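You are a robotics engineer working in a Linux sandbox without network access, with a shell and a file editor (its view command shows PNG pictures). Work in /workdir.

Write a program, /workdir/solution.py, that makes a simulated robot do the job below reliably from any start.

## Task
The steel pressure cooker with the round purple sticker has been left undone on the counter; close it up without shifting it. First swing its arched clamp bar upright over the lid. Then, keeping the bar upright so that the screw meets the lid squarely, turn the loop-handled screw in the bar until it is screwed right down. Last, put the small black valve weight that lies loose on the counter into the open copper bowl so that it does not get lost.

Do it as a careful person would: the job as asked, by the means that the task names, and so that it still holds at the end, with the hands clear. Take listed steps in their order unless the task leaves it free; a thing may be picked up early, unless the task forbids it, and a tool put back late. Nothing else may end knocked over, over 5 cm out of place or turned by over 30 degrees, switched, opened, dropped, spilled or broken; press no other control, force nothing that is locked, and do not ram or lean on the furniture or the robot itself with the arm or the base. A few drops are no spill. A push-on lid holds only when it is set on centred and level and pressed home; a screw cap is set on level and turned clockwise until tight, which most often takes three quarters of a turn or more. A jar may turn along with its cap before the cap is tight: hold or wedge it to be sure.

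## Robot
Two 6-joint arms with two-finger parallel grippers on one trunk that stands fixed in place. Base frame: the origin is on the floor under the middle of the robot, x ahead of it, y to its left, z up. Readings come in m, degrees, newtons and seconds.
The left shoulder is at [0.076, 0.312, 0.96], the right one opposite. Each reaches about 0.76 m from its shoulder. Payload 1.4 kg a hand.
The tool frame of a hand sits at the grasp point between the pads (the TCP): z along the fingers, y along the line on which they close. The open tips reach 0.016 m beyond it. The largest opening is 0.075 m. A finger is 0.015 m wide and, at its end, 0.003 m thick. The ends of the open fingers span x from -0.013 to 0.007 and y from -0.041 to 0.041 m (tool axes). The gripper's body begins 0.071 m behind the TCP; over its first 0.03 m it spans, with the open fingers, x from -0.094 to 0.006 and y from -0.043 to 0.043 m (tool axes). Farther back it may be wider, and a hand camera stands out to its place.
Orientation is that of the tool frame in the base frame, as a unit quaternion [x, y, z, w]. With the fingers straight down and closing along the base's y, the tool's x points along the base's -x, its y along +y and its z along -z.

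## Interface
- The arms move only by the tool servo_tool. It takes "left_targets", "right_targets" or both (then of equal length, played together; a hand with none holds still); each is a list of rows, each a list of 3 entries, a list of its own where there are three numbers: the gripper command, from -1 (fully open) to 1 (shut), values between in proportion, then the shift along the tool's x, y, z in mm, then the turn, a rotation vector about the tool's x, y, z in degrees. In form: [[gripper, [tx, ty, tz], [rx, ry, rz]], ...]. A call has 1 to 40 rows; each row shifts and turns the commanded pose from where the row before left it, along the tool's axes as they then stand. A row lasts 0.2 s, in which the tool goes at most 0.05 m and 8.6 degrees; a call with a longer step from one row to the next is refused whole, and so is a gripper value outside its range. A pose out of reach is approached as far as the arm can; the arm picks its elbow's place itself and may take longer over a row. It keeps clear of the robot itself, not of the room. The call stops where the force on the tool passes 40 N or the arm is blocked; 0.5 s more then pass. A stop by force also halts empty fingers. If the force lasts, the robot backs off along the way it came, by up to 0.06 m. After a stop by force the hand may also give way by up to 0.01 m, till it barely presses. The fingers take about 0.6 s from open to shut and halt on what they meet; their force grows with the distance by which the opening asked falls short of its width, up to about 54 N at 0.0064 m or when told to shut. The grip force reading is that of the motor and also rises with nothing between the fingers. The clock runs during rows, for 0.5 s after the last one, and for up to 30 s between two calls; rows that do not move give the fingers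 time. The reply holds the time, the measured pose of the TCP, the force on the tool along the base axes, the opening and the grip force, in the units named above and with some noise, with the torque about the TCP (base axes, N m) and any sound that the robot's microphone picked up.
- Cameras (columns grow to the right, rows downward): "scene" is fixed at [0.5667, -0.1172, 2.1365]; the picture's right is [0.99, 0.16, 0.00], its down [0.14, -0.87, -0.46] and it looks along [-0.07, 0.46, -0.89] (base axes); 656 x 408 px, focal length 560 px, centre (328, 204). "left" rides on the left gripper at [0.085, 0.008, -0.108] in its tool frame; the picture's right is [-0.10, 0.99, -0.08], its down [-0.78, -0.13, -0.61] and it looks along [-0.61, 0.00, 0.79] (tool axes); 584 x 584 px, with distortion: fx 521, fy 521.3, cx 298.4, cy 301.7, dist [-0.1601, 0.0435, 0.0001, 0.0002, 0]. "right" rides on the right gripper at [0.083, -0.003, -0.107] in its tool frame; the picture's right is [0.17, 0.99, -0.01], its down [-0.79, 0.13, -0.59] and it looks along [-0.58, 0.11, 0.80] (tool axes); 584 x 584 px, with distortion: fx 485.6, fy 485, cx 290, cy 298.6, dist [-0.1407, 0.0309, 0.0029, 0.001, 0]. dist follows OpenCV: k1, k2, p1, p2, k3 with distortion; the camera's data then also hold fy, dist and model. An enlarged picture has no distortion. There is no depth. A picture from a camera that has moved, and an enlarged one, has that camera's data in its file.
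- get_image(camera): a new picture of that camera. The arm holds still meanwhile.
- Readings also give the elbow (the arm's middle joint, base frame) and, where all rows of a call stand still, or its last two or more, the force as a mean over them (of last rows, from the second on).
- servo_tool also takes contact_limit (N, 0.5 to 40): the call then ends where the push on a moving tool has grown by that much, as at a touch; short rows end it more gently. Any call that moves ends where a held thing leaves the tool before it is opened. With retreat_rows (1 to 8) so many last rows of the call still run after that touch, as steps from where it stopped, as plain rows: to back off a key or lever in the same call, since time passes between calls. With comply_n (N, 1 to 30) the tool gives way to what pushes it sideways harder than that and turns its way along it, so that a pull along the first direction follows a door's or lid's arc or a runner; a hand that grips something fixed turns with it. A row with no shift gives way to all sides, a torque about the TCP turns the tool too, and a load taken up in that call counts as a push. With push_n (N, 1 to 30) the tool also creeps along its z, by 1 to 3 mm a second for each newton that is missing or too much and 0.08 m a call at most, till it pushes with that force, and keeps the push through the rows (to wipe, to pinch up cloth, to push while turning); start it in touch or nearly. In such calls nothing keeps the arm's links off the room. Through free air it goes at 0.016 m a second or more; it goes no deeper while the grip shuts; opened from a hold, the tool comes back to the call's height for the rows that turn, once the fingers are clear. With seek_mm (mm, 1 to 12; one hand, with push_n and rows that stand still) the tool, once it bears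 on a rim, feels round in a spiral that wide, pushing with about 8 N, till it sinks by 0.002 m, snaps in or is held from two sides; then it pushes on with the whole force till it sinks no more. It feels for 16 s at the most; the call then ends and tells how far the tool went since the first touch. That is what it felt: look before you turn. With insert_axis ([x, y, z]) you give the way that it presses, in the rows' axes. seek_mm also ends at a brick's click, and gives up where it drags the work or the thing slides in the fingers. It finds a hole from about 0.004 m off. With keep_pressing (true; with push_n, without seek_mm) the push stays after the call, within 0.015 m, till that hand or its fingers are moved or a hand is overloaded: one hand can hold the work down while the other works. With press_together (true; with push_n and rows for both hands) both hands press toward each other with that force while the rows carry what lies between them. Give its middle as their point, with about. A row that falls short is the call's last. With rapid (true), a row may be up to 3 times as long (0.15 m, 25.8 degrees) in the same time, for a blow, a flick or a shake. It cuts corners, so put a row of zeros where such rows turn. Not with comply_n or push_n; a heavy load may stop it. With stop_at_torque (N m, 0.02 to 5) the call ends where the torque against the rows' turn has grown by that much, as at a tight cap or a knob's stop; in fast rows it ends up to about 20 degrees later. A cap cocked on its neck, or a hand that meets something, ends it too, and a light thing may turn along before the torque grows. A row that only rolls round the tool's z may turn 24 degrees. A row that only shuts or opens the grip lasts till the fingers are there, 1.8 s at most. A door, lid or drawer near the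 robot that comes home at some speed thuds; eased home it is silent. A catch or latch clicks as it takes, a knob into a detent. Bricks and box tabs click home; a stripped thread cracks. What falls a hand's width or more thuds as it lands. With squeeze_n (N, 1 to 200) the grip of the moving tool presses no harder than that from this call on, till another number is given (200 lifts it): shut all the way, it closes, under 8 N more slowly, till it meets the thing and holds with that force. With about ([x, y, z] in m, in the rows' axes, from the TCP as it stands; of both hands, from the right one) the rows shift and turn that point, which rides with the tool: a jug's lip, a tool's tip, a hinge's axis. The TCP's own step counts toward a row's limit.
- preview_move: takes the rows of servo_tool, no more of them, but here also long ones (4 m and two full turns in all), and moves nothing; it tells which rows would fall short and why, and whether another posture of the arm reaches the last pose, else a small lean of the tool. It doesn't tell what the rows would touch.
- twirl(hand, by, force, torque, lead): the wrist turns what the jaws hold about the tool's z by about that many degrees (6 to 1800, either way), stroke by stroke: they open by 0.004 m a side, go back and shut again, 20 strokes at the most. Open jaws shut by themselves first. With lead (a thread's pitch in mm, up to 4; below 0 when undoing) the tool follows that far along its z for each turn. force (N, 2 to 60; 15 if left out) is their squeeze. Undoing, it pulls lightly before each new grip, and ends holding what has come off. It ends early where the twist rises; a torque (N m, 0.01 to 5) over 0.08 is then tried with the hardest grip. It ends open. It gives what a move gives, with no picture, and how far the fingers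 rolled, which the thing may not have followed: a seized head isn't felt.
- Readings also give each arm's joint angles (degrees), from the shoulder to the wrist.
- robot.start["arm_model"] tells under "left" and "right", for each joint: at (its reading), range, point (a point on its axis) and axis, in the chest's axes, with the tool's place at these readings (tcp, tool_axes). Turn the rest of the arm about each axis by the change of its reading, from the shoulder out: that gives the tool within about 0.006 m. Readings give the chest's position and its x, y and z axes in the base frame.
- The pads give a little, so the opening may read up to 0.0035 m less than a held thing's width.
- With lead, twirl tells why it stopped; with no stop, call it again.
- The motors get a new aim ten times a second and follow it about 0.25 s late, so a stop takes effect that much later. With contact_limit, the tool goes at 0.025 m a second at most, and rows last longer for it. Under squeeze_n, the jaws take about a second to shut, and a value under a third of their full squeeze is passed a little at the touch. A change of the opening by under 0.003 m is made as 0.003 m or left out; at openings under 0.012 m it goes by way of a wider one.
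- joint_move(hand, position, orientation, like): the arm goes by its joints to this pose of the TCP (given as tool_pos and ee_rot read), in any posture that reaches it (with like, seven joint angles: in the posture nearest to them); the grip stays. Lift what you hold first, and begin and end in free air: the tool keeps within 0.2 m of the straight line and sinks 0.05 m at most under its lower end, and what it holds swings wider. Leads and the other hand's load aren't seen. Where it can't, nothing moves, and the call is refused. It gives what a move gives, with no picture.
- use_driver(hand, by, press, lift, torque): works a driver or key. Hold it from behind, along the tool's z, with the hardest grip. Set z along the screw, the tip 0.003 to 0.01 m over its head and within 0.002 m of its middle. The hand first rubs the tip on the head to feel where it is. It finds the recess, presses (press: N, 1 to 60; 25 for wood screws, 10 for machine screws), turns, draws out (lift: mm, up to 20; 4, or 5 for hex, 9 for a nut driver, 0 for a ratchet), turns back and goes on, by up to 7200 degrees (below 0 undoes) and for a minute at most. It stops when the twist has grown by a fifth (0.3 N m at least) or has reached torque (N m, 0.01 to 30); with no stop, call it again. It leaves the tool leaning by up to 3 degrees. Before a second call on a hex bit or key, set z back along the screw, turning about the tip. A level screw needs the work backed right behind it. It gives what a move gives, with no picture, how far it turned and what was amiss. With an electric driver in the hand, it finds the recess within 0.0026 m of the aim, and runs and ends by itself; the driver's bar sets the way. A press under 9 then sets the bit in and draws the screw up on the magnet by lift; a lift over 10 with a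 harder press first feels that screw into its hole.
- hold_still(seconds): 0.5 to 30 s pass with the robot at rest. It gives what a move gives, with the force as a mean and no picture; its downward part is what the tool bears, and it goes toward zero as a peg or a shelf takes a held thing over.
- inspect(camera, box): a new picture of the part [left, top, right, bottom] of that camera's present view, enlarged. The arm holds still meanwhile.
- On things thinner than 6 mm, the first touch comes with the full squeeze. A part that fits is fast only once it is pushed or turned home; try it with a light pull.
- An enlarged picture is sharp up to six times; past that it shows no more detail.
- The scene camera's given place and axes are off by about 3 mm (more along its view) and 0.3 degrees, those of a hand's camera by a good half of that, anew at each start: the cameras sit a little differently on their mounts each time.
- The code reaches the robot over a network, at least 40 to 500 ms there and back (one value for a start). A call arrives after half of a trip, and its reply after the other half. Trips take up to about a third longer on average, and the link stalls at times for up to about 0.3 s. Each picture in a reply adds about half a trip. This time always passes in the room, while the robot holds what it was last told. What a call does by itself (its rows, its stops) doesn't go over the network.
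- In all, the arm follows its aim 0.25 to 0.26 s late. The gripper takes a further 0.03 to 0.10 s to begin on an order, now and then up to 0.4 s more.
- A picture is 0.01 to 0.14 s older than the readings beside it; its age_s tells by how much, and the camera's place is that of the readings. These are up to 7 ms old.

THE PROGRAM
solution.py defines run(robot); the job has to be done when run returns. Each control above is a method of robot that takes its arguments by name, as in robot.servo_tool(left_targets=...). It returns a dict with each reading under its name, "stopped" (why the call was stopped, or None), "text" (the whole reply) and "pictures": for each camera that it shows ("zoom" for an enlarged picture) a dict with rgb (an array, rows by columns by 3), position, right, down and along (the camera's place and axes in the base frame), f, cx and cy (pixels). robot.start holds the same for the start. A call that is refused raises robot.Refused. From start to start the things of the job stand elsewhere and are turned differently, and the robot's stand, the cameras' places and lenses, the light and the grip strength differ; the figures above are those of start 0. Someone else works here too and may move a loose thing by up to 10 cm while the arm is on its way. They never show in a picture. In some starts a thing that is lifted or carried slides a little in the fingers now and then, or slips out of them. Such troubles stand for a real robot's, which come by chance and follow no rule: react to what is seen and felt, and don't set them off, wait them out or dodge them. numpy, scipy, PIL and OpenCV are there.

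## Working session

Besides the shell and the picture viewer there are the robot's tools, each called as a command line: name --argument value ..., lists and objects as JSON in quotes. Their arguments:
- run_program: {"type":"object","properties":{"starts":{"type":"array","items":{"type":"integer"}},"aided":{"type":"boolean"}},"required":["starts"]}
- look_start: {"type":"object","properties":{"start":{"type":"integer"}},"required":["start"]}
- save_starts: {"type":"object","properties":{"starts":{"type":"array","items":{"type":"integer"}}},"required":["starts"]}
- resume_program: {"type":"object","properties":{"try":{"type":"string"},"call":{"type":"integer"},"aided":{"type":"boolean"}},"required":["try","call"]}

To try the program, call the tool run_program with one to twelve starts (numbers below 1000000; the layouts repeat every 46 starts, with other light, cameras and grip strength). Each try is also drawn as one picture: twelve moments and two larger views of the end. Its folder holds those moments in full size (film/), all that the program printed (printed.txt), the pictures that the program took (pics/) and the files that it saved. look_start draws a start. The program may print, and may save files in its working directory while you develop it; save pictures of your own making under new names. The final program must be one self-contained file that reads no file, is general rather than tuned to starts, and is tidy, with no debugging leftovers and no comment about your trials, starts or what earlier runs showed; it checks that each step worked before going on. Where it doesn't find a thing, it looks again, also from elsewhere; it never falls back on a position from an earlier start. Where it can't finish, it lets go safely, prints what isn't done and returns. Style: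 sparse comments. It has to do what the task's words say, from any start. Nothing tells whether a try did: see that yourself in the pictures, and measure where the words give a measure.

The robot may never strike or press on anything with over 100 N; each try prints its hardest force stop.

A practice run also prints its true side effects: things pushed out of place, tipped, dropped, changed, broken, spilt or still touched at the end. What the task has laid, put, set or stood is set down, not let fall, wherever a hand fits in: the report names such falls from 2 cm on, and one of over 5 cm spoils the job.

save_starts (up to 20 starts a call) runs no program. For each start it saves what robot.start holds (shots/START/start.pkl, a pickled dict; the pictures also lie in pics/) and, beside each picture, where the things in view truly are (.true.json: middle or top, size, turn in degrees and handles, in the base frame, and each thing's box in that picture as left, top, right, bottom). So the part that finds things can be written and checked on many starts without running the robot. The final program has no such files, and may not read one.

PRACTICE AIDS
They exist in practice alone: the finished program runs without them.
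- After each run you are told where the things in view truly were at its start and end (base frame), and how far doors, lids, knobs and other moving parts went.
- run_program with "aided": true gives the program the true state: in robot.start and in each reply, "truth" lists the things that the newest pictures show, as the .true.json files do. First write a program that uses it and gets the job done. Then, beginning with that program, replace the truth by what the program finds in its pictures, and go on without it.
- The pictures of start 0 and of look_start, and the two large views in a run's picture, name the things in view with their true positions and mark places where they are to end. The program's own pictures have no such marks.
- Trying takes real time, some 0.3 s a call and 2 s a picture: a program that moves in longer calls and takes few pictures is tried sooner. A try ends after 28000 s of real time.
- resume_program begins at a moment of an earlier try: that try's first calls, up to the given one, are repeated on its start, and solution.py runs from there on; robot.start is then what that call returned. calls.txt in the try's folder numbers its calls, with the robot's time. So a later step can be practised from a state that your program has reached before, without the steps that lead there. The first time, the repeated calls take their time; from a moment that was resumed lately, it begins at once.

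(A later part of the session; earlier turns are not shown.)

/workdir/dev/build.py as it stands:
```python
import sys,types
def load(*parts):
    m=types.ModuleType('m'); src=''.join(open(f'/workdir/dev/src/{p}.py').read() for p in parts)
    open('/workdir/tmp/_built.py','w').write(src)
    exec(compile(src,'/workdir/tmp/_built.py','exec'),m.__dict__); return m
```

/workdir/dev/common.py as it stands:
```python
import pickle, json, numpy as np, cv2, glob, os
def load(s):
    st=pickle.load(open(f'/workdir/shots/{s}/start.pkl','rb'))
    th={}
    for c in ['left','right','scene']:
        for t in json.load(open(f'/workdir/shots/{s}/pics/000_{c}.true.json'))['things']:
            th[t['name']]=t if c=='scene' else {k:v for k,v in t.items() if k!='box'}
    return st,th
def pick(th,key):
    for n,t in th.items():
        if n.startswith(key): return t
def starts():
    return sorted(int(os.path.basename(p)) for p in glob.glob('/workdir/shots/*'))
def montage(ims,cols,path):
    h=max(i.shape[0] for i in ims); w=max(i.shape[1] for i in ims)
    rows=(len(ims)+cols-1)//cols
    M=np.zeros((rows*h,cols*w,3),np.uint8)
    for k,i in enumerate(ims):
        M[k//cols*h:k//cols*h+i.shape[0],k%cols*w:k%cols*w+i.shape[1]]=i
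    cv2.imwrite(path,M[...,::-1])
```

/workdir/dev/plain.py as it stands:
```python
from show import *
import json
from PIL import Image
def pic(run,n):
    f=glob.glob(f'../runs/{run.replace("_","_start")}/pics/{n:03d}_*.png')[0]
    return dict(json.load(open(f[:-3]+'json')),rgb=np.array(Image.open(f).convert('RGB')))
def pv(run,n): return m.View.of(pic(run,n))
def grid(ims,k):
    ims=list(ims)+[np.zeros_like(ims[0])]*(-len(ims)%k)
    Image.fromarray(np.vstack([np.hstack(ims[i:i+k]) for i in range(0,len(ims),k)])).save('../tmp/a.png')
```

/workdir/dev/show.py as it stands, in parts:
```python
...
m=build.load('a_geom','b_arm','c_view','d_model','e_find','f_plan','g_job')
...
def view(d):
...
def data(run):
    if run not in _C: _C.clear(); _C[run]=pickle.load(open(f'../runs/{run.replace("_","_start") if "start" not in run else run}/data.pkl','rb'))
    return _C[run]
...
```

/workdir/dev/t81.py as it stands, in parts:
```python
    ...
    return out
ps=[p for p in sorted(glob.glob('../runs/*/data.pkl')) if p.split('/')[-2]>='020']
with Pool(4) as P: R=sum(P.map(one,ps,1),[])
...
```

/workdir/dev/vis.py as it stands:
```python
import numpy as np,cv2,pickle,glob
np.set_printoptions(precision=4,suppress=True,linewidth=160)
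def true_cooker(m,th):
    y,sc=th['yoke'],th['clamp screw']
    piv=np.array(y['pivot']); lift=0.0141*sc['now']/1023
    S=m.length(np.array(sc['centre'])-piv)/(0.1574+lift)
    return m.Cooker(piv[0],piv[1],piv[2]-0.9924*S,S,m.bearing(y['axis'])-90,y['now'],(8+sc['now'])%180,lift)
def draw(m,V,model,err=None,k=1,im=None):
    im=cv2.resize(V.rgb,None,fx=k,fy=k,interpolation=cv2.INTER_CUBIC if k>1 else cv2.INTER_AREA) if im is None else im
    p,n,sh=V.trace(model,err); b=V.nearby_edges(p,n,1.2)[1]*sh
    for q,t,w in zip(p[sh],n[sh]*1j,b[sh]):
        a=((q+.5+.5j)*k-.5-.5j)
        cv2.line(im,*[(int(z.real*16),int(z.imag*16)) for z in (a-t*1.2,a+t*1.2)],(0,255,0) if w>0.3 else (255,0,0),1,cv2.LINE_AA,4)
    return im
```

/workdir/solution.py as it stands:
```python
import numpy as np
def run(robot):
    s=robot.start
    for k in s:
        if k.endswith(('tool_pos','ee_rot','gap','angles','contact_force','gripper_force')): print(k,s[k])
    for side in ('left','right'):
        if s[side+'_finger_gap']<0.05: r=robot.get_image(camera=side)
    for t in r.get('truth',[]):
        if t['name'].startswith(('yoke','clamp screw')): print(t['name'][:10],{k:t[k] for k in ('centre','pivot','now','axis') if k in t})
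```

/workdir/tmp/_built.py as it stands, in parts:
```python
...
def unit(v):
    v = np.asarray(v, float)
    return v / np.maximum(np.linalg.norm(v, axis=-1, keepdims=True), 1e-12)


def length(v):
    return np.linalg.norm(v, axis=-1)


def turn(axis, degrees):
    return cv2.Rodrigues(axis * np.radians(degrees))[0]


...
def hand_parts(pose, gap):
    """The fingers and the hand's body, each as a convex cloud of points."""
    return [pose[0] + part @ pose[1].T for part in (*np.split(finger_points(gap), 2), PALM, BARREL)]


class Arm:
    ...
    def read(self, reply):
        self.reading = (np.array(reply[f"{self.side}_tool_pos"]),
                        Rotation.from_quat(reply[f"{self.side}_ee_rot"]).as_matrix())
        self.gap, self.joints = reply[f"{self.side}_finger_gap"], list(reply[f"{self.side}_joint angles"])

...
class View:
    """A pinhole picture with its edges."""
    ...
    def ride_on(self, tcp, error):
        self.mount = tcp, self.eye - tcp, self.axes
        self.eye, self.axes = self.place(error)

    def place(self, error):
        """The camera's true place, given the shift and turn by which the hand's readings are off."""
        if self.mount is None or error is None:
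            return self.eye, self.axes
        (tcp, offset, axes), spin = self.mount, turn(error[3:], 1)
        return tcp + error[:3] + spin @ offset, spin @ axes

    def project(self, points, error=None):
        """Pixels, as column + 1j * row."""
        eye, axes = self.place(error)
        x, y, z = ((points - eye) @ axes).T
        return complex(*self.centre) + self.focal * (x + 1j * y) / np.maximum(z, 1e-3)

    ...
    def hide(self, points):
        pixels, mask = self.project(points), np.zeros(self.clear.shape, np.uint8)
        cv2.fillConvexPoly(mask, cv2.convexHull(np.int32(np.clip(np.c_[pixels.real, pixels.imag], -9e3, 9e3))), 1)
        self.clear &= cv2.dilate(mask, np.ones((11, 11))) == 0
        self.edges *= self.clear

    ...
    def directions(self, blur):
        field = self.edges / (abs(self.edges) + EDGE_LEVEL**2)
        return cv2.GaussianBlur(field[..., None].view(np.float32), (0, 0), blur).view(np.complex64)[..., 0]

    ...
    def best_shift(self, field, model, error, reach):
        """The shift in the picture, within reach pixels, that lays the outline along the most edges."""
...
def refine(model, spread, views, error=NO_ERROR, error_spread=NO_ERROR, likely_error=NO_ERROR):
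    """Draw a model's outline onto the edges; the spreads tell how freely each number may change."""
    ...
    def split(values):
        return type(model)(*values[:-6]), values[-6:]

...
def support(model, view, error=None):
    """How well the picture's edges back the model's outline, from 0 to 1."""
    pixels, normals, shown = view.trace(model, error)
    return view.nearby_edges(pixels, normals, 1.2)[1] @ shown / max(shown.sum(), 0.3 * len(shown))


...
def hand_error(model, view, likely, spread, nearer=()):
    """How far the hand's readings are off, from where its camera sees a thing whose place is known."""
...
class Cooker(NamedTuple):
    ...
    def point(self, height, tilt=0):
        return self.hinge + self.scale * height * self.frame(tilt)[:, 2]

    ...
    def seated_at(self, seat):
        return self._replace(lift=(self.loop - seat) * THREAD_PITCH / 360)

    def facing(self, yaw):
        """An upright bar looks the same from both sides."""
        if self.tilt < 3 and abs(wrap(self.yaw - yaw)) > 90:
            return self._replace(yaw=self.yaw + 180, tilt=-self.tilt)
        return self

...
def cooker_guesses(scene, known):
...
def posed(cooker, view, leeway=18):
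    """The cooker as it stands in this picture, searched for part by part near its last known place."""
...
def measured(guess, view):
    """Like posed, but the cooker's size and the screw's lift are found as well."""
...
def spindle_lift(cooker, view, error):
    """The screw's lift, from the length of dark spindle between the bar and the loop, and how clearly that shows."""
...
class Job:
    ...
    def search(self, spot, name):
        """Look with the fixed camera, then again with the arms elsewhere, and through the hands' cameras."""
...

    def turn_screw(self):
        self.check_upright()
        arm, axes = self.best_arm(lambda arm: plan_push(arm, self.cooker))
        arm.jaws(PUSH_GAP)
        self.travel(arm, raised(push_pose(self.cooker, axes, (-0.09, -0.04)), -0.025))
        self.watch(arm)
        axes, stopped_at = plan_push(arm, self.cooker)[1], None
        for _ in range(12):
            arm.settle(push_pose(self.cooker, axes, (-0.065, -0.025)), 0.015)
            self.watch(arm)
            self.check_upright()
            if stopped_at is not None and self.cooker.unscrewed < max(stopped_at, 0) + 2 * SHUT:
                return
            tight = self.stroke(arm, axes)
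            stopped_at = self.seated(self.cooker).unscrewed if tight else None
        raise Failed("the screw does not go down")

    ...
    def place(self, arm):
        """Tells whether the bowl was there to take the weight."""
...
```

resume_program --try "039_start1087" --call 24 --aided true

```text
start 1087: the program ran to its end; ended at 65 s after 1 calls; force stops 0; side effects: cooker c clamp screw is still touched; picture: runs/042_start1087/film.png
truly, at the start (base frame, m): yoke of the sixth steel pressure cooker from the l middle [0.621, 0.07, 0.999], turned to 70.0 degrees (shut 0.0, open 70.0); clamp screw of the sixth steel pressure cooker fro middle [0.564, 0.118, 1.026], turned to 1023.1 degrees (shut 0.0, open 1080.0); pressure cooker valve weight middle [0.687, 0.212, 0.889], turned -75.0 degrees; copper weighing bowl middle [0.782, 0.297, 0.904], turned -93.0 degrees; clamp spindle of the sixth steel pressure cooker f middle [0.601, 0.087, 1.009], slid to 0.0138 (shut 0.0, open 0.016); steel pressure cooker middle [0.684, 0.017, 0.948], turned -130.0 degrees; right stock cupboard door middle [0.545, -0.235, 0.501], turned to 0.0 degrees (shut 0.0, open 108.0); pressure cooker lid middle [0.684, 0.017, 1.035], turned -130.0 degrees; left stock cupboard door middle [0.537, 0.201, 0.501], turned to 0.0 degrees (shut 0.0, open 108.0); gift card middle [0.578, 0.703, 0.88], turned -9.0 degrees
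truly, at the end (base frame, m): yoke of the sixth steel pressure cooker from the l middle [0.633, 0.058, 1.008], turned to 64.0 degrees (shut 0.0, open 70.0); clamp screw of the sixth steel pressure cooker fro middle [0.577, 0.1, 1.042], turned to 1019.5 degrees (shut 0.0, open 1080.0); pressure cooker valve weight middle [0.687, 0.212, 0.889], turned -75.0 degrees; copper weighing bowl middle [0.782, 0.297, 0.904], turned -93.0 degrees; clamp spindle of the sixth steel pressure cooker f middle [0.613, 0.073, 1.02], slid to 0.0138 (shut 0.0, open 0.016); pressure cooker lid middle [0.696, 0.01, 1.035], turned -127.0 degrees; steel pressure cooker middle [0.696, 0.01, 0.948], turned -127.0 degrees
truly, parts that move: yoke of the sixth steel pressure cooker from the l turns from 0 (shut) to 70 (open) degrees: 70 at the start, 64 to 70 on the way, 64 at the end; clamp screw of the sixth steel pressure cooker fro turns from 0 (shut) to 1080 (open) degrees: 1023.1 at the start, 1019.5 to 1023.1 on the way, 1019.5 at the end; clamp spindle of the sixth steel pressure cooker f slides from 0 (shut) to 16 (open) mm: 13.8 at the start, 13.8 to 13.8 on the way, 13.8 at the end; right stock cupboard door turns from 0 (shut) to 108 (open) degrees: 0 at the start, 0 to 0 on the way, 0 at the end; left stock cupboard door turns from 0 (shut) to 108 (open) degrees: 0 at the start, 0 to 0 on the way, 0 at the end
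left_tool_pos [0.5824, 0.0956, 1.0058]
left_ee_rot [-0.113, 0.735, -0.287, 0.604]
left_contact_force [-1.3, 1.0, -1.4]
left_finger_gap 0.0082
left_gripper_force 35.2
left_joint angles [19.7, 20.9, 0.0, 116.4, -41.2, 93.1, 34.5]
right_tool_pos [0.2877, -0.3014, 1.1629]
right_ee_rot [0.002, 0.845, -0.001, 0.534]
right_contact_force [-0.1, -1.6, 1.7]
right_finger_gap 0.0749
right_gripper_force 0.1
right_joint angles [-0.6, -44.9, 0.0, 109.7, 50.7, 89.6, -0.1]
yoke of th {'centre': [0.633, 0.058, 1.008], 'pivot': [0.696, 0.01, 0.969], 'now': 64.0, 'axis': [-0.6, -0.8, 0.0]}
clamp scre {'centre': [0.577, 0.1, 1.042], 'pivot': [0.588, 0.092, 1.036], 'now': 1019.5, 'axis': [-0.72, 0.54, 0.44]}
```

resume_program --try "039_start1087" --call 26 --aided true

```text
start 1087: the program ran to its end; ended at 70 s after 1 calls; force stops 0; side effects: cooker c clamp screw is still touched; picture: runs/043_start1087/film.png
truly, at the start (base frame, m): yoke of the sixth steel pressure cooker from the l middle [0.621, 0.07, 0.999], turned to 70.0 degrees (shut 0.0, open 70.0); clamp screw of the sixth steel pressure cooker fro middle [0.564, 0.118, 1.026], turned to 1023.1 degrees (shut 0.0, open 1080.0); pressure cooker valve weight middle [0.687, 0.212, 0.889], turned -75.0 degrees; copper weighing bowl middle [0.782, 0.297, 0.904], turned -93.0 degrees; clamp spindle of the sixth steel pressure cooker f middle [0.601, 0.087, 1.009], slid to 0.0138 (shut 0.0, open 0.016); steel pressure cooker middle [0.684, 0.017, 0.948], turned -130.0 degrees; right stock cupboard door middle [0.545, -0.235, 0.501], turned to 0.0 degrees (shut 0.0, open 108.0); pressure cooker lid middle [0.684, 0.017, 1.035], turned -130.0 degrees; left stock cupboard door middle [0.537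, 0.201, 0.501], turned to 0.0 degrees (shut 0.0, open 108.0); gift card middle [0.578, 0.703, 0.88], turned -9.0 degrees
truly, at the end (base frame, m): yoke of the sixth steel pressure cooker from the l middle [0.657, 0.038, 1.022], turned to 52.8 degrees (shut 0.0, open 70.0); clamp screw of the sixth steel pressure cooker fro middle [0.6, 0.065, 1.07], turned to 1007.7 degrees (shut 0.0, open 1080.0); pressure cooker valve weight middle [0.687, 0.212, 0.889], turned -75.0 degrees; copper weighing bowl middle [0.782, 0.297, 0.904], turned -93.0 degrees; clamp spindle of the sixth steel pressure cooker f middle [0.637, 0.047, 1.039], slid to 0.0136 (shut 0.0, open 0.016); pressure cooker lid middle [0.721, 0.008, 1.035], turned -115.0 degrees; steel pressure cooker middle [0.72, 0.008, 0.948], turned -115.0 degrees; red polishing bar middle [0.982, -0.034, 0.893], turned -92.0 degrees; beeswax bar middle [0.997, 0.095, 0.893], turned -85.0 degrees
truly, parts that move: yoke of the sixth steel pressure cooker from the l turns from 0 (shut) to 70 (open) degrees: 70 at the start, 52.8 to 70 on the way, 52.8 at the end; clamp screw of the sixth steel pressure cooker fro turns from 0 (shut) to 1080 (open) degrees: 1023.1 at the start, 1007.7 to 1023.1 on the way, 1007.7 at the end; clamp spindle of the sixth steel pressure cooker f slides from 0 (shut) to 16 (open) mm: 13.8 at the start, 13.6 to 13.8 on the way, 13.6 at the end; right stock cupboard door turns from 0 (shut) to 108 (open) degrees: 0 at the start, 0 to 0 on the way, 0 at the end; left stock cupboard door turns from 0 (shut) to 108 (open) degrees: 0 at the start, 0 to 0 on the way, 0 at the end
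left_tool_pos [0.6023, 0.0652, 1.0353]
left_ee_rot [-0.073, 0.782, -0.156, 0.599]
left_contact_force [-12.5, 5.6, -3.4]
left_finger_gap 0.0082
left_gripper_force 35.2
left_joint angles [26.3, 23.7, 0.0, 96.0, -15.5, 106.5, 24.1]
right_tool_pos [0.2877, -0.3014, 1.1629]
right_ee_rot [0.002, 0.845, -0.001, 0.534]
right_contact_force [-0.1, -1.8, 1.7]
right_finger_gap 0.0749
right_gripper_force 0.1
right_joint angles [-0.6, -44.9, 0.0, 109.7, 50.7, 89.6, -0.1]
yoke of th {'centre': [0.657, 0.038, 1.022], 'pivot': [0.72, 0.008, 0.969], 'now': 52.8, 'axis': [-0.42, -0.91, 0.0]}
clamp scre {'centre': [0.6, 0.065, 1.07], 'pivot': [0.611, 0.059, 1.06], 'now': 1007.7, 'axis': [-0.72, 0.34, 0.6]}
```

```bash
cd /workdir/dev; cat > t83.py <<'E'
import pickle,glob,numpy as np,re
for p in sorted(glob.glob('../runs/*/sent.pkl')):
    run=p.split('/')[-2]
    if run<'020': continue
    S=pickle.load(open(p,'rb')); i=[k for k,s in enumerate(S) if 'lift_bar' in s['tag']]
    if not i: continue
    i=i[0]; T={int(l.split()[0]):float(l.split()[1]) for l in open(p[:-8]+'calls.txt')}
    n=S[i-1]['n']; L=open(p[:-8]+'log.txt').read()
    tr=[re.search(r'watch %d seen \S+ true (\S+)'%(S[k]['n']+1),L) for k in(i,i+1)]
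    print(run.replace('start',''),'t%.1f'%(T[n]-T[n-1]),'gap',*['%.1f'%(s['gap']*1e3) for s in S[i-1:i+3]],'lagz',*['%.0f'%((s['aim'][0]-s['lead']-s['reading'][0])[2]*1e3) for s in S[i:i+3]],*['/'.join(np.array(t[1].split('/'))[[0,2]]) for t in tr if t and '/' in t[1]])
E
python3 t83.py
```

```text
020_12 t2.2 gap 11.2 7.8 7.6 7.6 lagz 9 6 2 60/1mm 39/2mm
020_24 t5.2 gap 18.1 17.9 17.8 17.8 lagz 14 8 4 62/4mm 40/3mm
020_26 t4.6 gap 16.3 16.1 16.1 16.3 lagz 23 13 8 64/6mm 38/7mm
020_27 t5.1 gap 18.4 18.4 18.4 18.4 lagz 18 11 4 63/4mm 40/3mm
020_46 t2.0 gap 14.8 8.9 27.9 27.9 lagz 16 0 16
020_47 t1.0 gap 8.5 9.9 9.4 9.0 lagz 11 4 -1 61/2mm 37/2mm
020_50 t5.1 gap 17.6 17.6 17.5 17.5 lagz 18 8 2 64/1mm 38/1mm
020_51 t4.9 gap 16.0 16.0 16.0 16.0 lagz 18 5 -1 65/2mm 37/2mm
020_53 t4.6 gap 16.5 16.3 16.5 16.5 lagz 24 11 3 66/4mm 40/6mm
020_55 t2.2 gap 9.6 9.9 9.7 9.6 lagz 5 4 -1 58/1mm 40/1mm
020_60 t4.6 gap 16.4 16.4 16.0 16.0 lagz 27 13 4 68/2mm 41/2mm
020_61 t2.4 gap 9.2 9.2 9.2 9.2 lagz 6 5 4 58/0mm 39/1mm
021_29 t4.7 gap 16.8 16.5 16.8 16.8 lagz 21 5 -2 66/6mm 37/7mm
021_30 t2.5 gap 8.9 9.0 9.0 9.0 lagz 6 1 -4 60/1mm 38/1mm
021_31 t4.6 gap 16.5 16.2 16.2 16.2 lagz 26 15 7 65/15mm 37/16mm
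021_33 t2.6 gap 7.7 7.8 7.8 7.7 lagz 9 4 2 59/0mm 38/1mm
021_38 t2.6 gap 9.2 9.4 9.4 9.2 lagz 6 3 -1 58/0mm 39/0mm
021_40 t2.4 gap 11.8 8.4 10.5 9.9 lagz 5 9 3 57/1mm 44/1mm
021_41 t2.8 gap 9.0 10.2 9.9 9.6 lagz 11 5 0 61/1mm 39/1mm
021_43 t2.2 gap 9.1 9.1 9.1 9.1 lagz 7 6 4 59/1mm 40/1mm
021_51 t4.9 gap 16.2 16.1 16.0 16.1 lagz 20 8 2 65/1mm 37/2mm
021_80 t4.6 gap 16.3 16.3 16.1 16.3 lagz 13 5 1 62/0mm 38/0mm
021_83 t2.4 gap 8.8 8.7 8.8 8.7 lagz 3 0 -2 57/0mm 39/0mm
021_97 t4.6 gap 16.1 15.8 15.8 15.8 lagz 18 6 0 64/2mm 37/2mm
022_29 t4.6 gap 16.8 16.5 16.5 16.5 lagz 22 6 -0 66/9mm 38/9mm
022_30 t2.2 gap 9.5 8.9 8.9 8.9 lagz 7 2 -2 60/3mm 38/4mm
022_31 t2.8 gap 7.9 7.9 7.9 7.6 lagz 6 3 1 58/2mm 38/2mm
022_48 t2.7 gap 8.1 8.1 8.1 7.8 lagz 9 3 -0 60/1mm 38/1mm
022_65 t5.1 gap 17.0 16.4 16.4 16.4 lagz 24 7 -1 67/1mm 38/1mm
022_66 t2.9 gap 9.0 9.0 9.0 9.0 lagz 5 4 2 57/1mm 39/4mm
022_68 t5.1 gap 18.8 18.8 18.8 18.8 lagz 7 4 1 58/1mm 39/1mm
022_77 t4.7 gap 16.0 15.6 15.6 15.6 lagz 27 16 2 67/1mm 42/1mm
022_83 t2.4 gap 8.8 8.7 8.8 8.8 lagz 1 1 -3 57/0mm 40/0mm
022_97 t5.1 gap 15.8 15.6 15.8 15.8 lagz 19 4 -2 65/2mm 37/2mm
025_49 t2.9 gap 7.7 7.7 7.7 7.7 lagz 9 8 6 59/1mm 40/1mm
025_52 t4.6 gap 16.5 16.5 16.5 16.5 lagz 20 9 1 64/0mm 38/1mm
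025_54 t4.6 gap 16.0 16.0 16.0 16.0 lagz 23 5 1 67/0mm 35/1mm
025_56 t5.2 gap 17.7 17.7 17.7 17.5 lagz 21 12 8 65/1mm 39/2mm
025_57 t2.3 gap 9.2 9.2 9.2 9.2 lagz 6 2 0 58/1mm 38/1mm
025_58 t2.4 gap 7.8 7.8 7.8 7.8 lagz 8 5 1 59/1mm 39/2mm
025_59 t4.6 gap 18.7 17.9 17.7 17.9 lagz 25 9 -2 66/2mm 40/1mm
025_62 t4.7 gap 19.0 19.0 18.7 18.7 lagz 8 7 5 58/1mm 40/1mm
025_63 t4.7 gap 16.2 16.0 16.2 16.2 lagz 27 13 6 67/1mm 39/2mm
025_64 t2.2 gap 10.3 7.7 27.5 27.5 lagz 29 -0 7
025_67 t4.7 gap 16.6 16.3 16.6 16.3 lagz 24 13 5 66/4mm 40/5mm
025_69 t5.1 gap 18.2 17.9 18.0 18.0 lagz 20 11 3 64/3mm 39/3mm
026_62 t4.7 gap 19.0 18.7 18.7 18.7 lagz 8 7 4 59/1mm 40/1mm
026_67 t4.6 gap 16.8 16.1 15.9 15.9 lagz 25 13 5 67/2mm 40/3mm
026_70 t5.3 gap 18.1 17.8 17.5 17.2 lagz 8 6 4 59/2mm 41/2mm
026_71 t4.7 gap 16.2 16.1 16.1 16.1 lagz 22 8 -0 66/4mm 39/5mm
026_72 t4.6 gap 16.1 16.1 16.1 16.1 lagz 24 11 4 67/7mm 39/7mm
026_73 t4.8 gap 18.4 18.0 18.0 18.0 lagz 21 11 4 64/4mm 39/3mm
026_75 t5.2 gap 17.3 17.0 16.8 16.8 lagz 23 7 2 65/4mm 36/4mm
026_76 t2.5 gap 9.0 9.0 9.0 9.0 lagz 9 6 1 61/1mm 39/1mm
026_78 t4.9 gap 16.0 16.0 15.2 15.2 lagz 22 9 -2 67/1mm 41/2mm
026_91 t4.6 gap 17.8 17.8 17.8 17.8 lagz 19 12 5 63/4mm 39/4mm
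035_1051 t2.6 gap 8.0 8.0 8.0 8.0 lagz 5 2 1 58/1mm 38/1mm
035_1055 t2.4 gap 9.1 9.1 9.1 9.1 lagz 6 4 2 58/1mm 39/1mm
036_1055 t2.4 gap 9.1 9.1 9.1 9.0 lagz 7 5 2 58/1mm 40/1mm
036_29 t4.7 gap 16.8 16.8 16.8 16.8 lagz 20 6 1 65/9mm 37/8mm
036_30 t2.5 gap 9.0 9.2 9.2 9.1 lagz 8 4 -1 61/1mm 39/1mm
036_65 t5.2 gap 16.8 16.8 16.8 16.8 lagz 20 11 5 63/3mm 38/2mm
036_73 t5.1 gap 18.4 18.0 18.0 18.0 lagz 19 11 3 64/4mm 40/3mm
036_83 t2.4 gap 9.0 8.8 9.2 9.0 lagz 2 0 -2 57/1mm 39/1mm
040_1087 t4.7 gap 16.1 15.8 15.8 15.1 lagz 19 5 1 65/4mm 36/5mm
040_1088 t2.8 gap 9.1 9.0 9.0 8.9 lagz 9 5 1 59/1mm 38/2mm
```

resume_program --try "040_start1087" --call 23 --aided false

```text
start 1087: the program ran to its end; ended at 55 s after 1 calls; force stops 0; side effects: cooker c clamp screw is still touched; picture: runs/044_start1087/film.png
truly, at the start (base frame, m): yoke of the sixth steel pressure cooker from the l middle [0.621, 0.07, 0.999], turned to 70.0 degrees (shut 0.0, open 70.0); clamp screw of the sixth steel pressure cooker fro middle [0.564, 0.118, 1.026], turned to 1023.1 degrees (shut 0.0, open 1080.0); pressure cooker valve weight middle [0.687, 0.212, 0.889], turned -75.0 degrees; copper weighing bowl middle [0.782, 0.297, 0.904], turned -93.0 degrees; clamp spindle of the sixth steel pressure cooker f middle [0.601, 0.087, 1.009], slid to 0.0138 (shut 0.0, open 0.016); steel pressure cooker middle [0.684, 0.017, 0.948], turned -130.0 degrees; right stock cupboard door middle [0.545, -0.235, 0.501], turned to 0.0 degrees (shut 0.0, open 108.0); pressure cooker lid middle [0.684, 0.017, 1.035], turned -130.0 degrees; left stock cupboard door middle [0.537, 0.201, 0.501], turned to 0.0 degrees (shut 0.0, open 108.0); gift card middle [0.578, 0.703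, 0.88], turned -9.0 degrees
truly, at the end (base frame, m): yoke of the sixth steel pressure cooker from the l middle [0.631, 0.071, 1.006], turned to 64.9 degrees (shut 0.0, open 70.0); clamp screw of the sixth steel pressure cooker fro middle [0.579, 0.12, 1.04], turned to 1023.1 degrees (shut 0.0, open 1080.0); pressure cooker valve weight middle [0.687, 0.212, 0.889], turned -75.0 degrees; copper weighing bowl middle [0.782, 0.297, 0.904], turned -93.0 degrees; clamp spindle of the sixth steel pressure cooker f middle [0.613, 0.088, 1.018], slid to 0.0138 (shut 0.0, open 0.016); pressure cooker lid middle [0.688, 0.016, 1.035], turned -134.0 degrees; steel pressure cooker middle [0.688, 0.016, 0.948], turned -134.0 degrees; shop scale tare button middle [0.95, 0.33, 0.942], slid to -0.0 (shut 0.0, open 0.002); beeswax bar middle [0.997, 0.095, 0.893], turned -85.0 degrees
truly, parts that move: yoke of the sixth steel pressure cooker from the l turns from 0 (shut) to 70 (open) degrees: 70 at the start, 64.9 to 70 on the way, 64.9 at the end; clamp screw of the sixth steel pressure cooker fro turns from 0 (shut) to 1080 (open) degrees: 1023.1 at the start, 1023.1 to 1023.1 on the way, 1023.1 at the end; clamp spindle of the sixth steel pressure cooker f slides from 0 (shut) to 16 (open) mm: 13.8 at the start, 13.8 to 13.8 on the way, 13.8 at the end; right stock cupboard door turns from 0 (shut) to 108 (open) degrees: 0 at the start, 0 to 0 on the way, 0 at the end; left stock cupboard door turns from 0 (shut) to 108 (open) degrees: 0 at the start, 0 to 0 on the way, 0 at the end; shop scale tare button slides from 0 (shut) to 2 (open) mm: -0 at the start, -0 to -0 on the way, -0 at the end
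left_tool_pos [0.5903, 0.1087, 1.0044]
left_ee_rot [-0.132, 0.745, -0.258, 0.6]
left_contact_force [-5.6, 4.3, -4.8]
left_finger_gap 0.0158
left_gripper_force 4.7
left_joint angles [19.0, 20.9, 0.0, 114.2, -36.6, 95.7, 34.3]
right_tool_pos [0.2878, -0.3011, 1.1629]
right_ee_rot [0.002, 0.845, -0.001, 0.535]
right_contact_force [-0.2, -2.2, 1.6]
right_finger_gap 0.0749
right_gripper_force 0.1
right_joint angles [-0.3, -45.0, 0.0, 109.7, 50.6, 90.0, 0.0]
```

```bash
cd /workdir/dev; python3 - <<'E'
from plain import *
ims=[]
for r,n in (('039_1087',25),('041_1087',None),('042_1087',None),('040_1087',None),('044_1087',None)):
    fs=sorted(glob.glob(f'../runs/{r.replace("_","_start")}/pics/*_left.png'))
    f=fs[-1] if n is None else [f for f in fs if '/%03d_'%n in f][0]
    im=cv2.resize(np.array(Image.open(f).convert('RGB')),(440,440),interpolation=cv2.INTER_AREA); cv2.putText(im,r+f[-13:-4],(2,14),0,.5,(255,255,0)); ims.append(im)
im=pic('039_1087',30)['rgb'][:,124:532]; ims.append(cv2.resize(im,(440,440)))
grid(ims,3)
E
```

```text
(no output)
```

View /workdir/tmp/a.png

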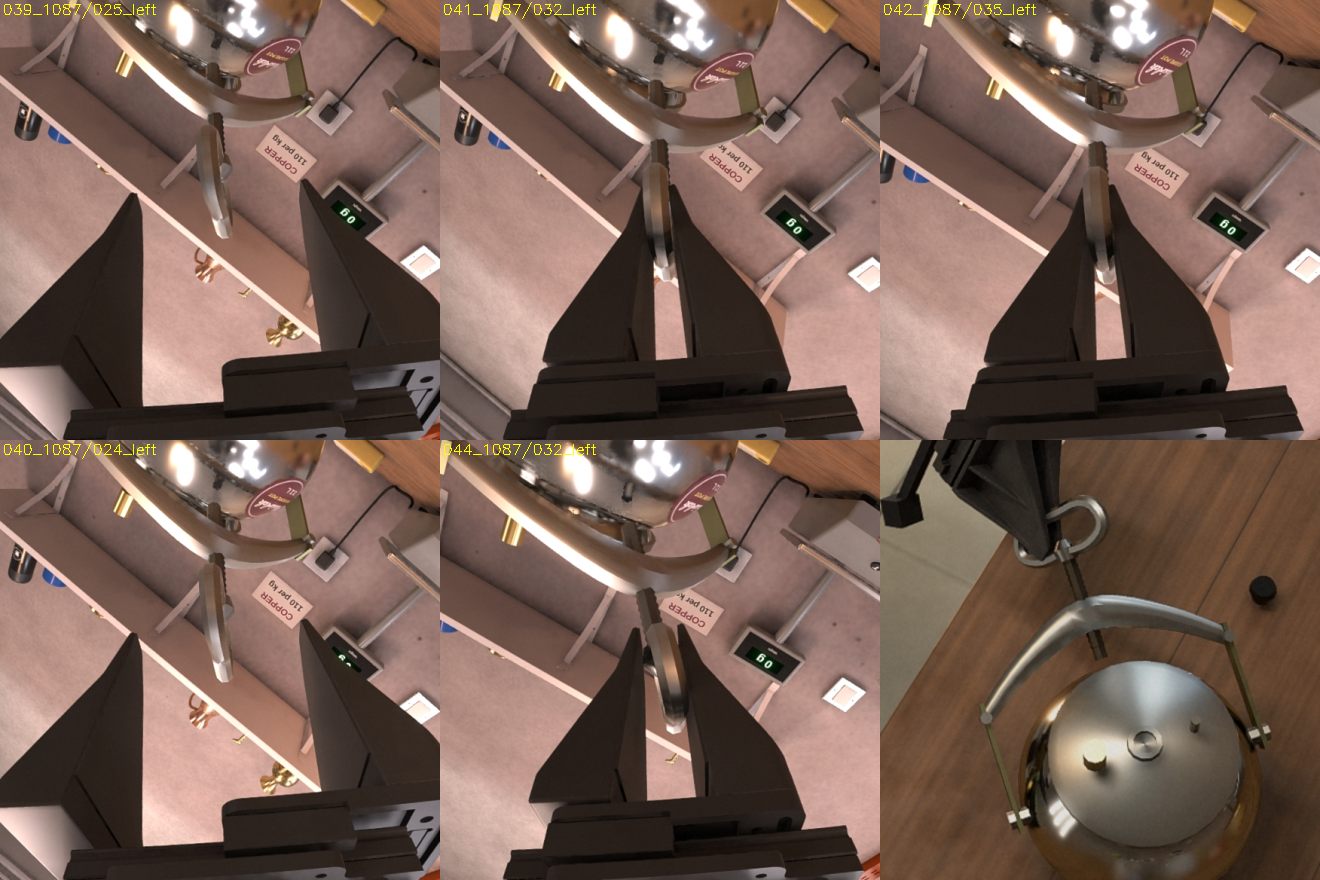

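```bash
cd /workdir/dev; cat > t84.py <<'E'
from plain import *
run='039_1087'
sc=pv(run,1); g=next(m.cooker_guesses(sc,None)); c=m.measured(g,pv(run,2)).facing(180); c=m.measured(c,pv(run,11)).facing(c.yaw)
c=c.seated_at(min(c.seats,key=lambda s:abs(s-c.seat))); c=m.posed(c,pv(run,17)); print(np.round(c,4))
P=pic('041_1087',32); pos=np.array([0.572,0.1135,0.9888]); R=m.Rotation.from_quat([-0.106,0.701,-0.35,0.612]).as_matrix()
H=m.View.of(P); loc=(pos-H.eye)@H.axes; rot=H.axes.T@R
def hv(run,n,err,gap):
    H=pv(run,n); tcp=H.eye+H.axes@loc; A=H.axes@rot; H.ride_on(tcp,err)
    for part in m.hand_parts((tcp+err[:3],m.turn(err[3:],1)@A),gap)[:3]: H.hide(part)
    return H,tcp,A
for lift in (0.0141,0.0166,0.019):
  cc=c._replace(lift=lift)
  for near in ((),(-0.016,-0.008,0.008,0.016)):
    err=m.NO_ERROR; doubt=1
    for r,n,gap in ((run,18,.07),(run,23,.07),(run,25,.07),('041_1087',32,.009)):
        H,tcp,A=hv(r,n,err,gap); err=m.hand_error(cc,H,err,doubt*m.ERROR_SPREAD,near); doubt=.4
        A=m.turn(err[3:],1)@A
        print(lift,len(near),n,np.round(err*[1e3,1e3,1e3,1,1,1],1),'sup %.2f'%m.support(cc,H,err),'boss in tool',np.round((cc.point(m.BOSS_HEIGHT+lift,cc.tilt)-tcp-err[:3])@A*1e3,1),'lift %.4f %.2f'%m.spindle_lift(cc,H,err))
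E
timeout 560 python3 t84.py
```

```text
[  0.68     0.022    0.       0.9757 139.8147  69.894  131.7759   0.0137]
0.0141 0 18 [-3.8 -0.9 32.4 -1.1 -3.4  0.2] sup 0.33 boss in tool [33.  23.9 90.3] lift -0.0008 0.00
0.0141 0 23 [-4.6  1.1 35.2 -1.4 -3.7 -0.1] sup 0.46 boss in tool [ 1.   1.  61.1] lift 0.0168 0.10
0.0141 0 25 [-7.   3.  34.5 -1.2 -3.7  0.2] sup 0.44 boss in tool [ 3.8 -0.1 35. ] lift 0.0168 0.21
0.0141 0 32 [-8.3  5.  33.9 -1.3 -3.4  0.3] sup 0.43 boss in tool [1.9 0.4 6.2] lift -0.0020 0.33
0.0141 4 18 [-20.6   7.3  27.6  -0.5  -5.1  -1.3] sup 0.53 boss in tool [ 32.5  24.3 108.4] lift -0.0000 0.00
0.0141 4 23 [-21.3   6.   27.3  -0.4  -5.3  -1.5] sup 0.50 boss in tool [-5.4  0.3 78.8] lift 0.0200 0.06
0.0141 4 25 [-21.9   7.4  26.9  -0.3  -5.3  -1.5] sup 0.55 boss in tool [-2.2 -1.5 51. ] lift 0.0200 0.11
0.0141 4 32 [-23.4   7.6  25.8  -0.   -5.7  -1.4] sup 0.53 boss in tool [-5.6 -0.6 21.7] lift -0.0012 0.38
0.0166 0 18 [-3.9 -0.8 32.2 -1.2 -3.5  0.2] sup 0.33 boss in tool [31.6 23.9 88.3] lift -0.0004 0.00
0.0166 0 23 [-5.2  0.9 35.  -1.4 -3.7  0. ] sup 0.46 boss in tool [-0.6  1.2 59.4] lift 0.0168 0.13
0.0166 0 25 [-7.5  2.7 34.4 -1.2 -3.7  0.3] sup 0.41 boss in tool [ 2.3  0.2 33.3] lift 0.0172 0.26
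0.0166 0 32 [-8.5  5.  33.8 -1.3 -3.5  0.4] sup 0.43 boss in tool [0.5 0.5 4.3] lift -0.0020 0.34
0.0166 4 18 [-22.    7.9  27.2  -0.6  -5.1  -1.4] sup 0.51 boss in tool [ 31.1  24.4 107.9] lift -0.0008 0.00
0.0166 4 23 [-22.4   6.1  27.   -0.3  -5.3  -1.5] sup 0.49 boss in tool [-7.   0.5 77.8] lift 0.0200 0.10
0.0166 4 25 [-23.3   7.5  26.6  -0.1  -5.3  -1.4] sup 0.54 boss in tool [-3.9 -1.4 50.2] lift 0.0200 0.10
0.0166 4 32 [-23.8   7.7  25.7   0.   -5.6  -1.3] sup 0.55 boss in tool [-7.  -0.7 20.1] lift -0.0016 0.38
0.019 0 18 [-4.1 -1.3 31.8 -1.2 -3.6  0.4] sup 0.32 boss in tool [30.  23.9 86.3] lift -0.0008 0.00
0.019 0 23 [-5.7  0.5 34.7 -1.5 -3.8  0.2] sup 0.42 boss in tool [-2.1  1.3 57.7] lift 0.0168 0.17
0.019 0 25 [-7.5  2.3 34.3 -1.3 -3.8  0.5] sup 0.40 boss in tool [ 0.9  0.4 31.1] lift 0.0168 0.26
0.019 0 32 [-8.7  4.7 33.6 -1.4 -3.6  0.6] sup 0.42 boss in tool [-1.   0.6  2.4] lift -0.0020 0.31
0.019 4 18 [-22.9   7.7  26.4  -0.8  -5.3  -1.2] sup 0.50 boss in tool [ 29.5  24.3 106.6] lift -0.0008 0.00
0.019 4 23 [-30.    7.   23.1  -0.3  -5.9  -1.3] sup 0.49 boss in tool [-11.2   0.5  83.5] lift 0.0200 0.10
0.019 4 25 [-28.8   8.   23.5  -0.1  -6.   -1.2] sup 0.52 boss in tool [-7.6 -1.4 53.8] lift 0.0200 0.07
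0.019 4 32 [-23.6   7.1  25.3  -0.2  -6.1  -1.2] sup 0.55 boss in tool [-8.6 -0.6 17.7] lift -0.0016 0.38
```

```bash
cd /workdir/dev; cat > t85.py <<'E'
from show import *
from multiprocessing import Pool
cv2.setNumThreads(1)
def deeper(model,view,best,likely,spread,nearer=(-0.024,-0.016,-0.008,0.008,0.016,0.024)):
    field,ray=view.directions(1.5),model.middle-view.eye; depth=ray@view.axes[:,2]
    def shifted(e,p): return e-np.r_[view.axes@[p.real,p.imag,0]*depth/view.focal,0,0,0]
    def slid(e,a,r):
        e=shifted(e,view.project(model.middle,a)-view.project(model.middle,e)); return shifted(e,view.best_shift(field,model,e,r)[1])
    fit=lambda e:m.refine(model,np.zeros(len(model)),[view],e,spread,e)[1]
    merit=lambda e:m.support(model,view,e)-0.002*m.length((e-likely)/spread)**2
    e=max([best]+[fit(slid(best+np.r_[d*m.unit(ray),0,0,0],best,6)) for d in nearer],key=merit)
    return e,(view.place(e)[0]-view.place(best)[0])@m.unit(ray)
def one(p):
    run=p.split('/')[-2]; out=[]; k=0
    for d in data(run):
        if d.get('result') is None or d['model'][0]=='Weight': continue
        if 'turn_screw' in d['tag']:
            k+=1
            if k>5: continue
        model=getattr(m,d['model'][0])(*d['model'][1]); H=view(d); likely,doubt,_=d['arms'][d['camera']]
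        e,dd=deeper(model,H,np.array(d['result']),likely,doubt*m.ERROR_SPREAD)
        out.append(dict(run=run,n=d['n'],tag=d['tag'],type=d['model'][0],doubt=doubt,dd=dd,s0=m.support(model,H,d['result']),s1=m.support(model,H,e)))
    return out
ps=[p for p in sorted(glob.glob('../runs/*/data.pkl')) if p.split('/')[-2]>='020']
with Pool(2) as P: R=sum(P.map(one,ps,1),[])
pickle.dump(R,open('../tmp/depths.pkl','wb'))
for name,f in (('swing',lambda r:'swing' in r['tag']),('screw',lambda r:'turn_screw' in r['tag']),('bowl',lambda r:r['type']=='Bowl')):
    Q=[r for r in R if f(r)]; print(name,len(Q),'|dd|',np.percentile([abs(r['dd'])*1e3 for r in Q],[50,75,90,97,100]).round(1))
    print(*['%s:%d %+.0f %.2f>%.2f;'%(r['run'].replace('start',''),r['n'],r['dd']*1e3,r['s0'],r['s1']) for r in Q if abs(r['dd'])>0.0055][:45])
E
OMP_NUM_THREADS=1 timeout 575 python3 t85.py
```

```text
swing 207 |dd| [ 0.   4.1  7.5 10.7 15.5]
020_24:12 -9 0.42>0.45; 020_27:18 -7 0.44>0.45; 020_50:20 -8 0.44>0.46; 020_53:13 -9 0.52>0.53; 020_61:18 -6 0.55>0.56; 021_29:16 -6 0.51>0.53; 021_30:18 -7 0.54>0.56; 021_31:13 -16 0.52>0.62; 021_31:21 +6 0.61>0.64; 021_40:17 -6 0.39>0.42; 021_83:19 -8 0.49>0.54; 022_29:19 -6 0.53>0.55; 022_65:14 +11 0.42>0.56; 022_65:19 +15 0.48>0.54; 022_65:21 +9 0.45>0.55; 022_83:21 -7 0.52>0.54; 025_56:15 -10 0.47>0.58; 025_62:19 +7 0.52>0.53; 025_62:21 +6 0.53>0.55; 025_63:14 +9 0.52>0.53; 025_63:19 +7 0.46>0.47; 025_63:24 +7 0.42>0.45; 025_67:15 +11 0.48>0.58; 025_67:21 +7 0.46>0.49; 025_69:14 +7 0.49>0.54; 026_62:14 +12 0.51>0.53; 026_67:15 +11 0.49>0.59; 026_67:21 +7 0.49>0.50; 026_71:102 -10 0.29>0.50; 026_71:108 -7 0.48>0.52; 026_71:110 -7 0.49>0.51; 026_75:14 -15 0.49>0.57; 026_75:19 -8 0.51>0.54; 026_75:21 -7 0.49>0.52; 026_76:21 -7 0.42>0.43; 036_29:19 +7 0.44>0.46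; 036_65:14 +10 0.42>0.51; 036_65:20 +8 0.47>0.49; 036_65:22 -7 0.41>0.44; 036_83:23 -9 0.48>0.54; 040_1087:14 -12 0.37>0.52; 040_1087:19 -8 0.47>0.50;
screw 325 |dd| [ 0.   0.1  2.7  6.7 14. ]
020_24:50 -6 0.51>0.53; 020_51:61 -7 0.61>0.63; 021_40:49 -6 0.63>0.65; 021_41:59 +6 0.59>0.61; 025_56:51 +6 0.45>0.49; 025_59:78 +14 0.51>0.58; 026_70:51 +6 0.53>0.55; 026_73:64 -7 0.49>0.51; 026_78:51 +7 0.50>0.52; 026_91:64 +6 0.53>0.53; 026_91:86 -8 0.56>0.61; 036_1055:83 -7 0.59>0.68; 036_30:68 +8 0.55>0.58; 036_73:47 +9 0.41>0.44; 036_73:51 +8 0.28>0.33; 036_73:63 +7 0.42>0.45; 040_1088:52 -11 0.44>0.50;
bowl 171 |dd| [ 0.   0.   3.2  7.7 18.9]
020_53:240 -11 0.50>0.70; 020_53:242 -19 0.51>0.64; 021_29:212 +7 0.58>0.59; 021_29:214 -7 0.02>0.19; 021_29:220 -16 0.59>0.61; 021_29:222 -8 0.02>0.06; 021_29:228 -7 0.62>0.64; 021_29:230 +7 0.03>0.27; 022_83:219 +7 0.56>0.57; 022_97:233 +6 0.55>0.57; 026_73:223 +15 0.70>0.77; 026_76:232 +8 0.49>0.52;
```

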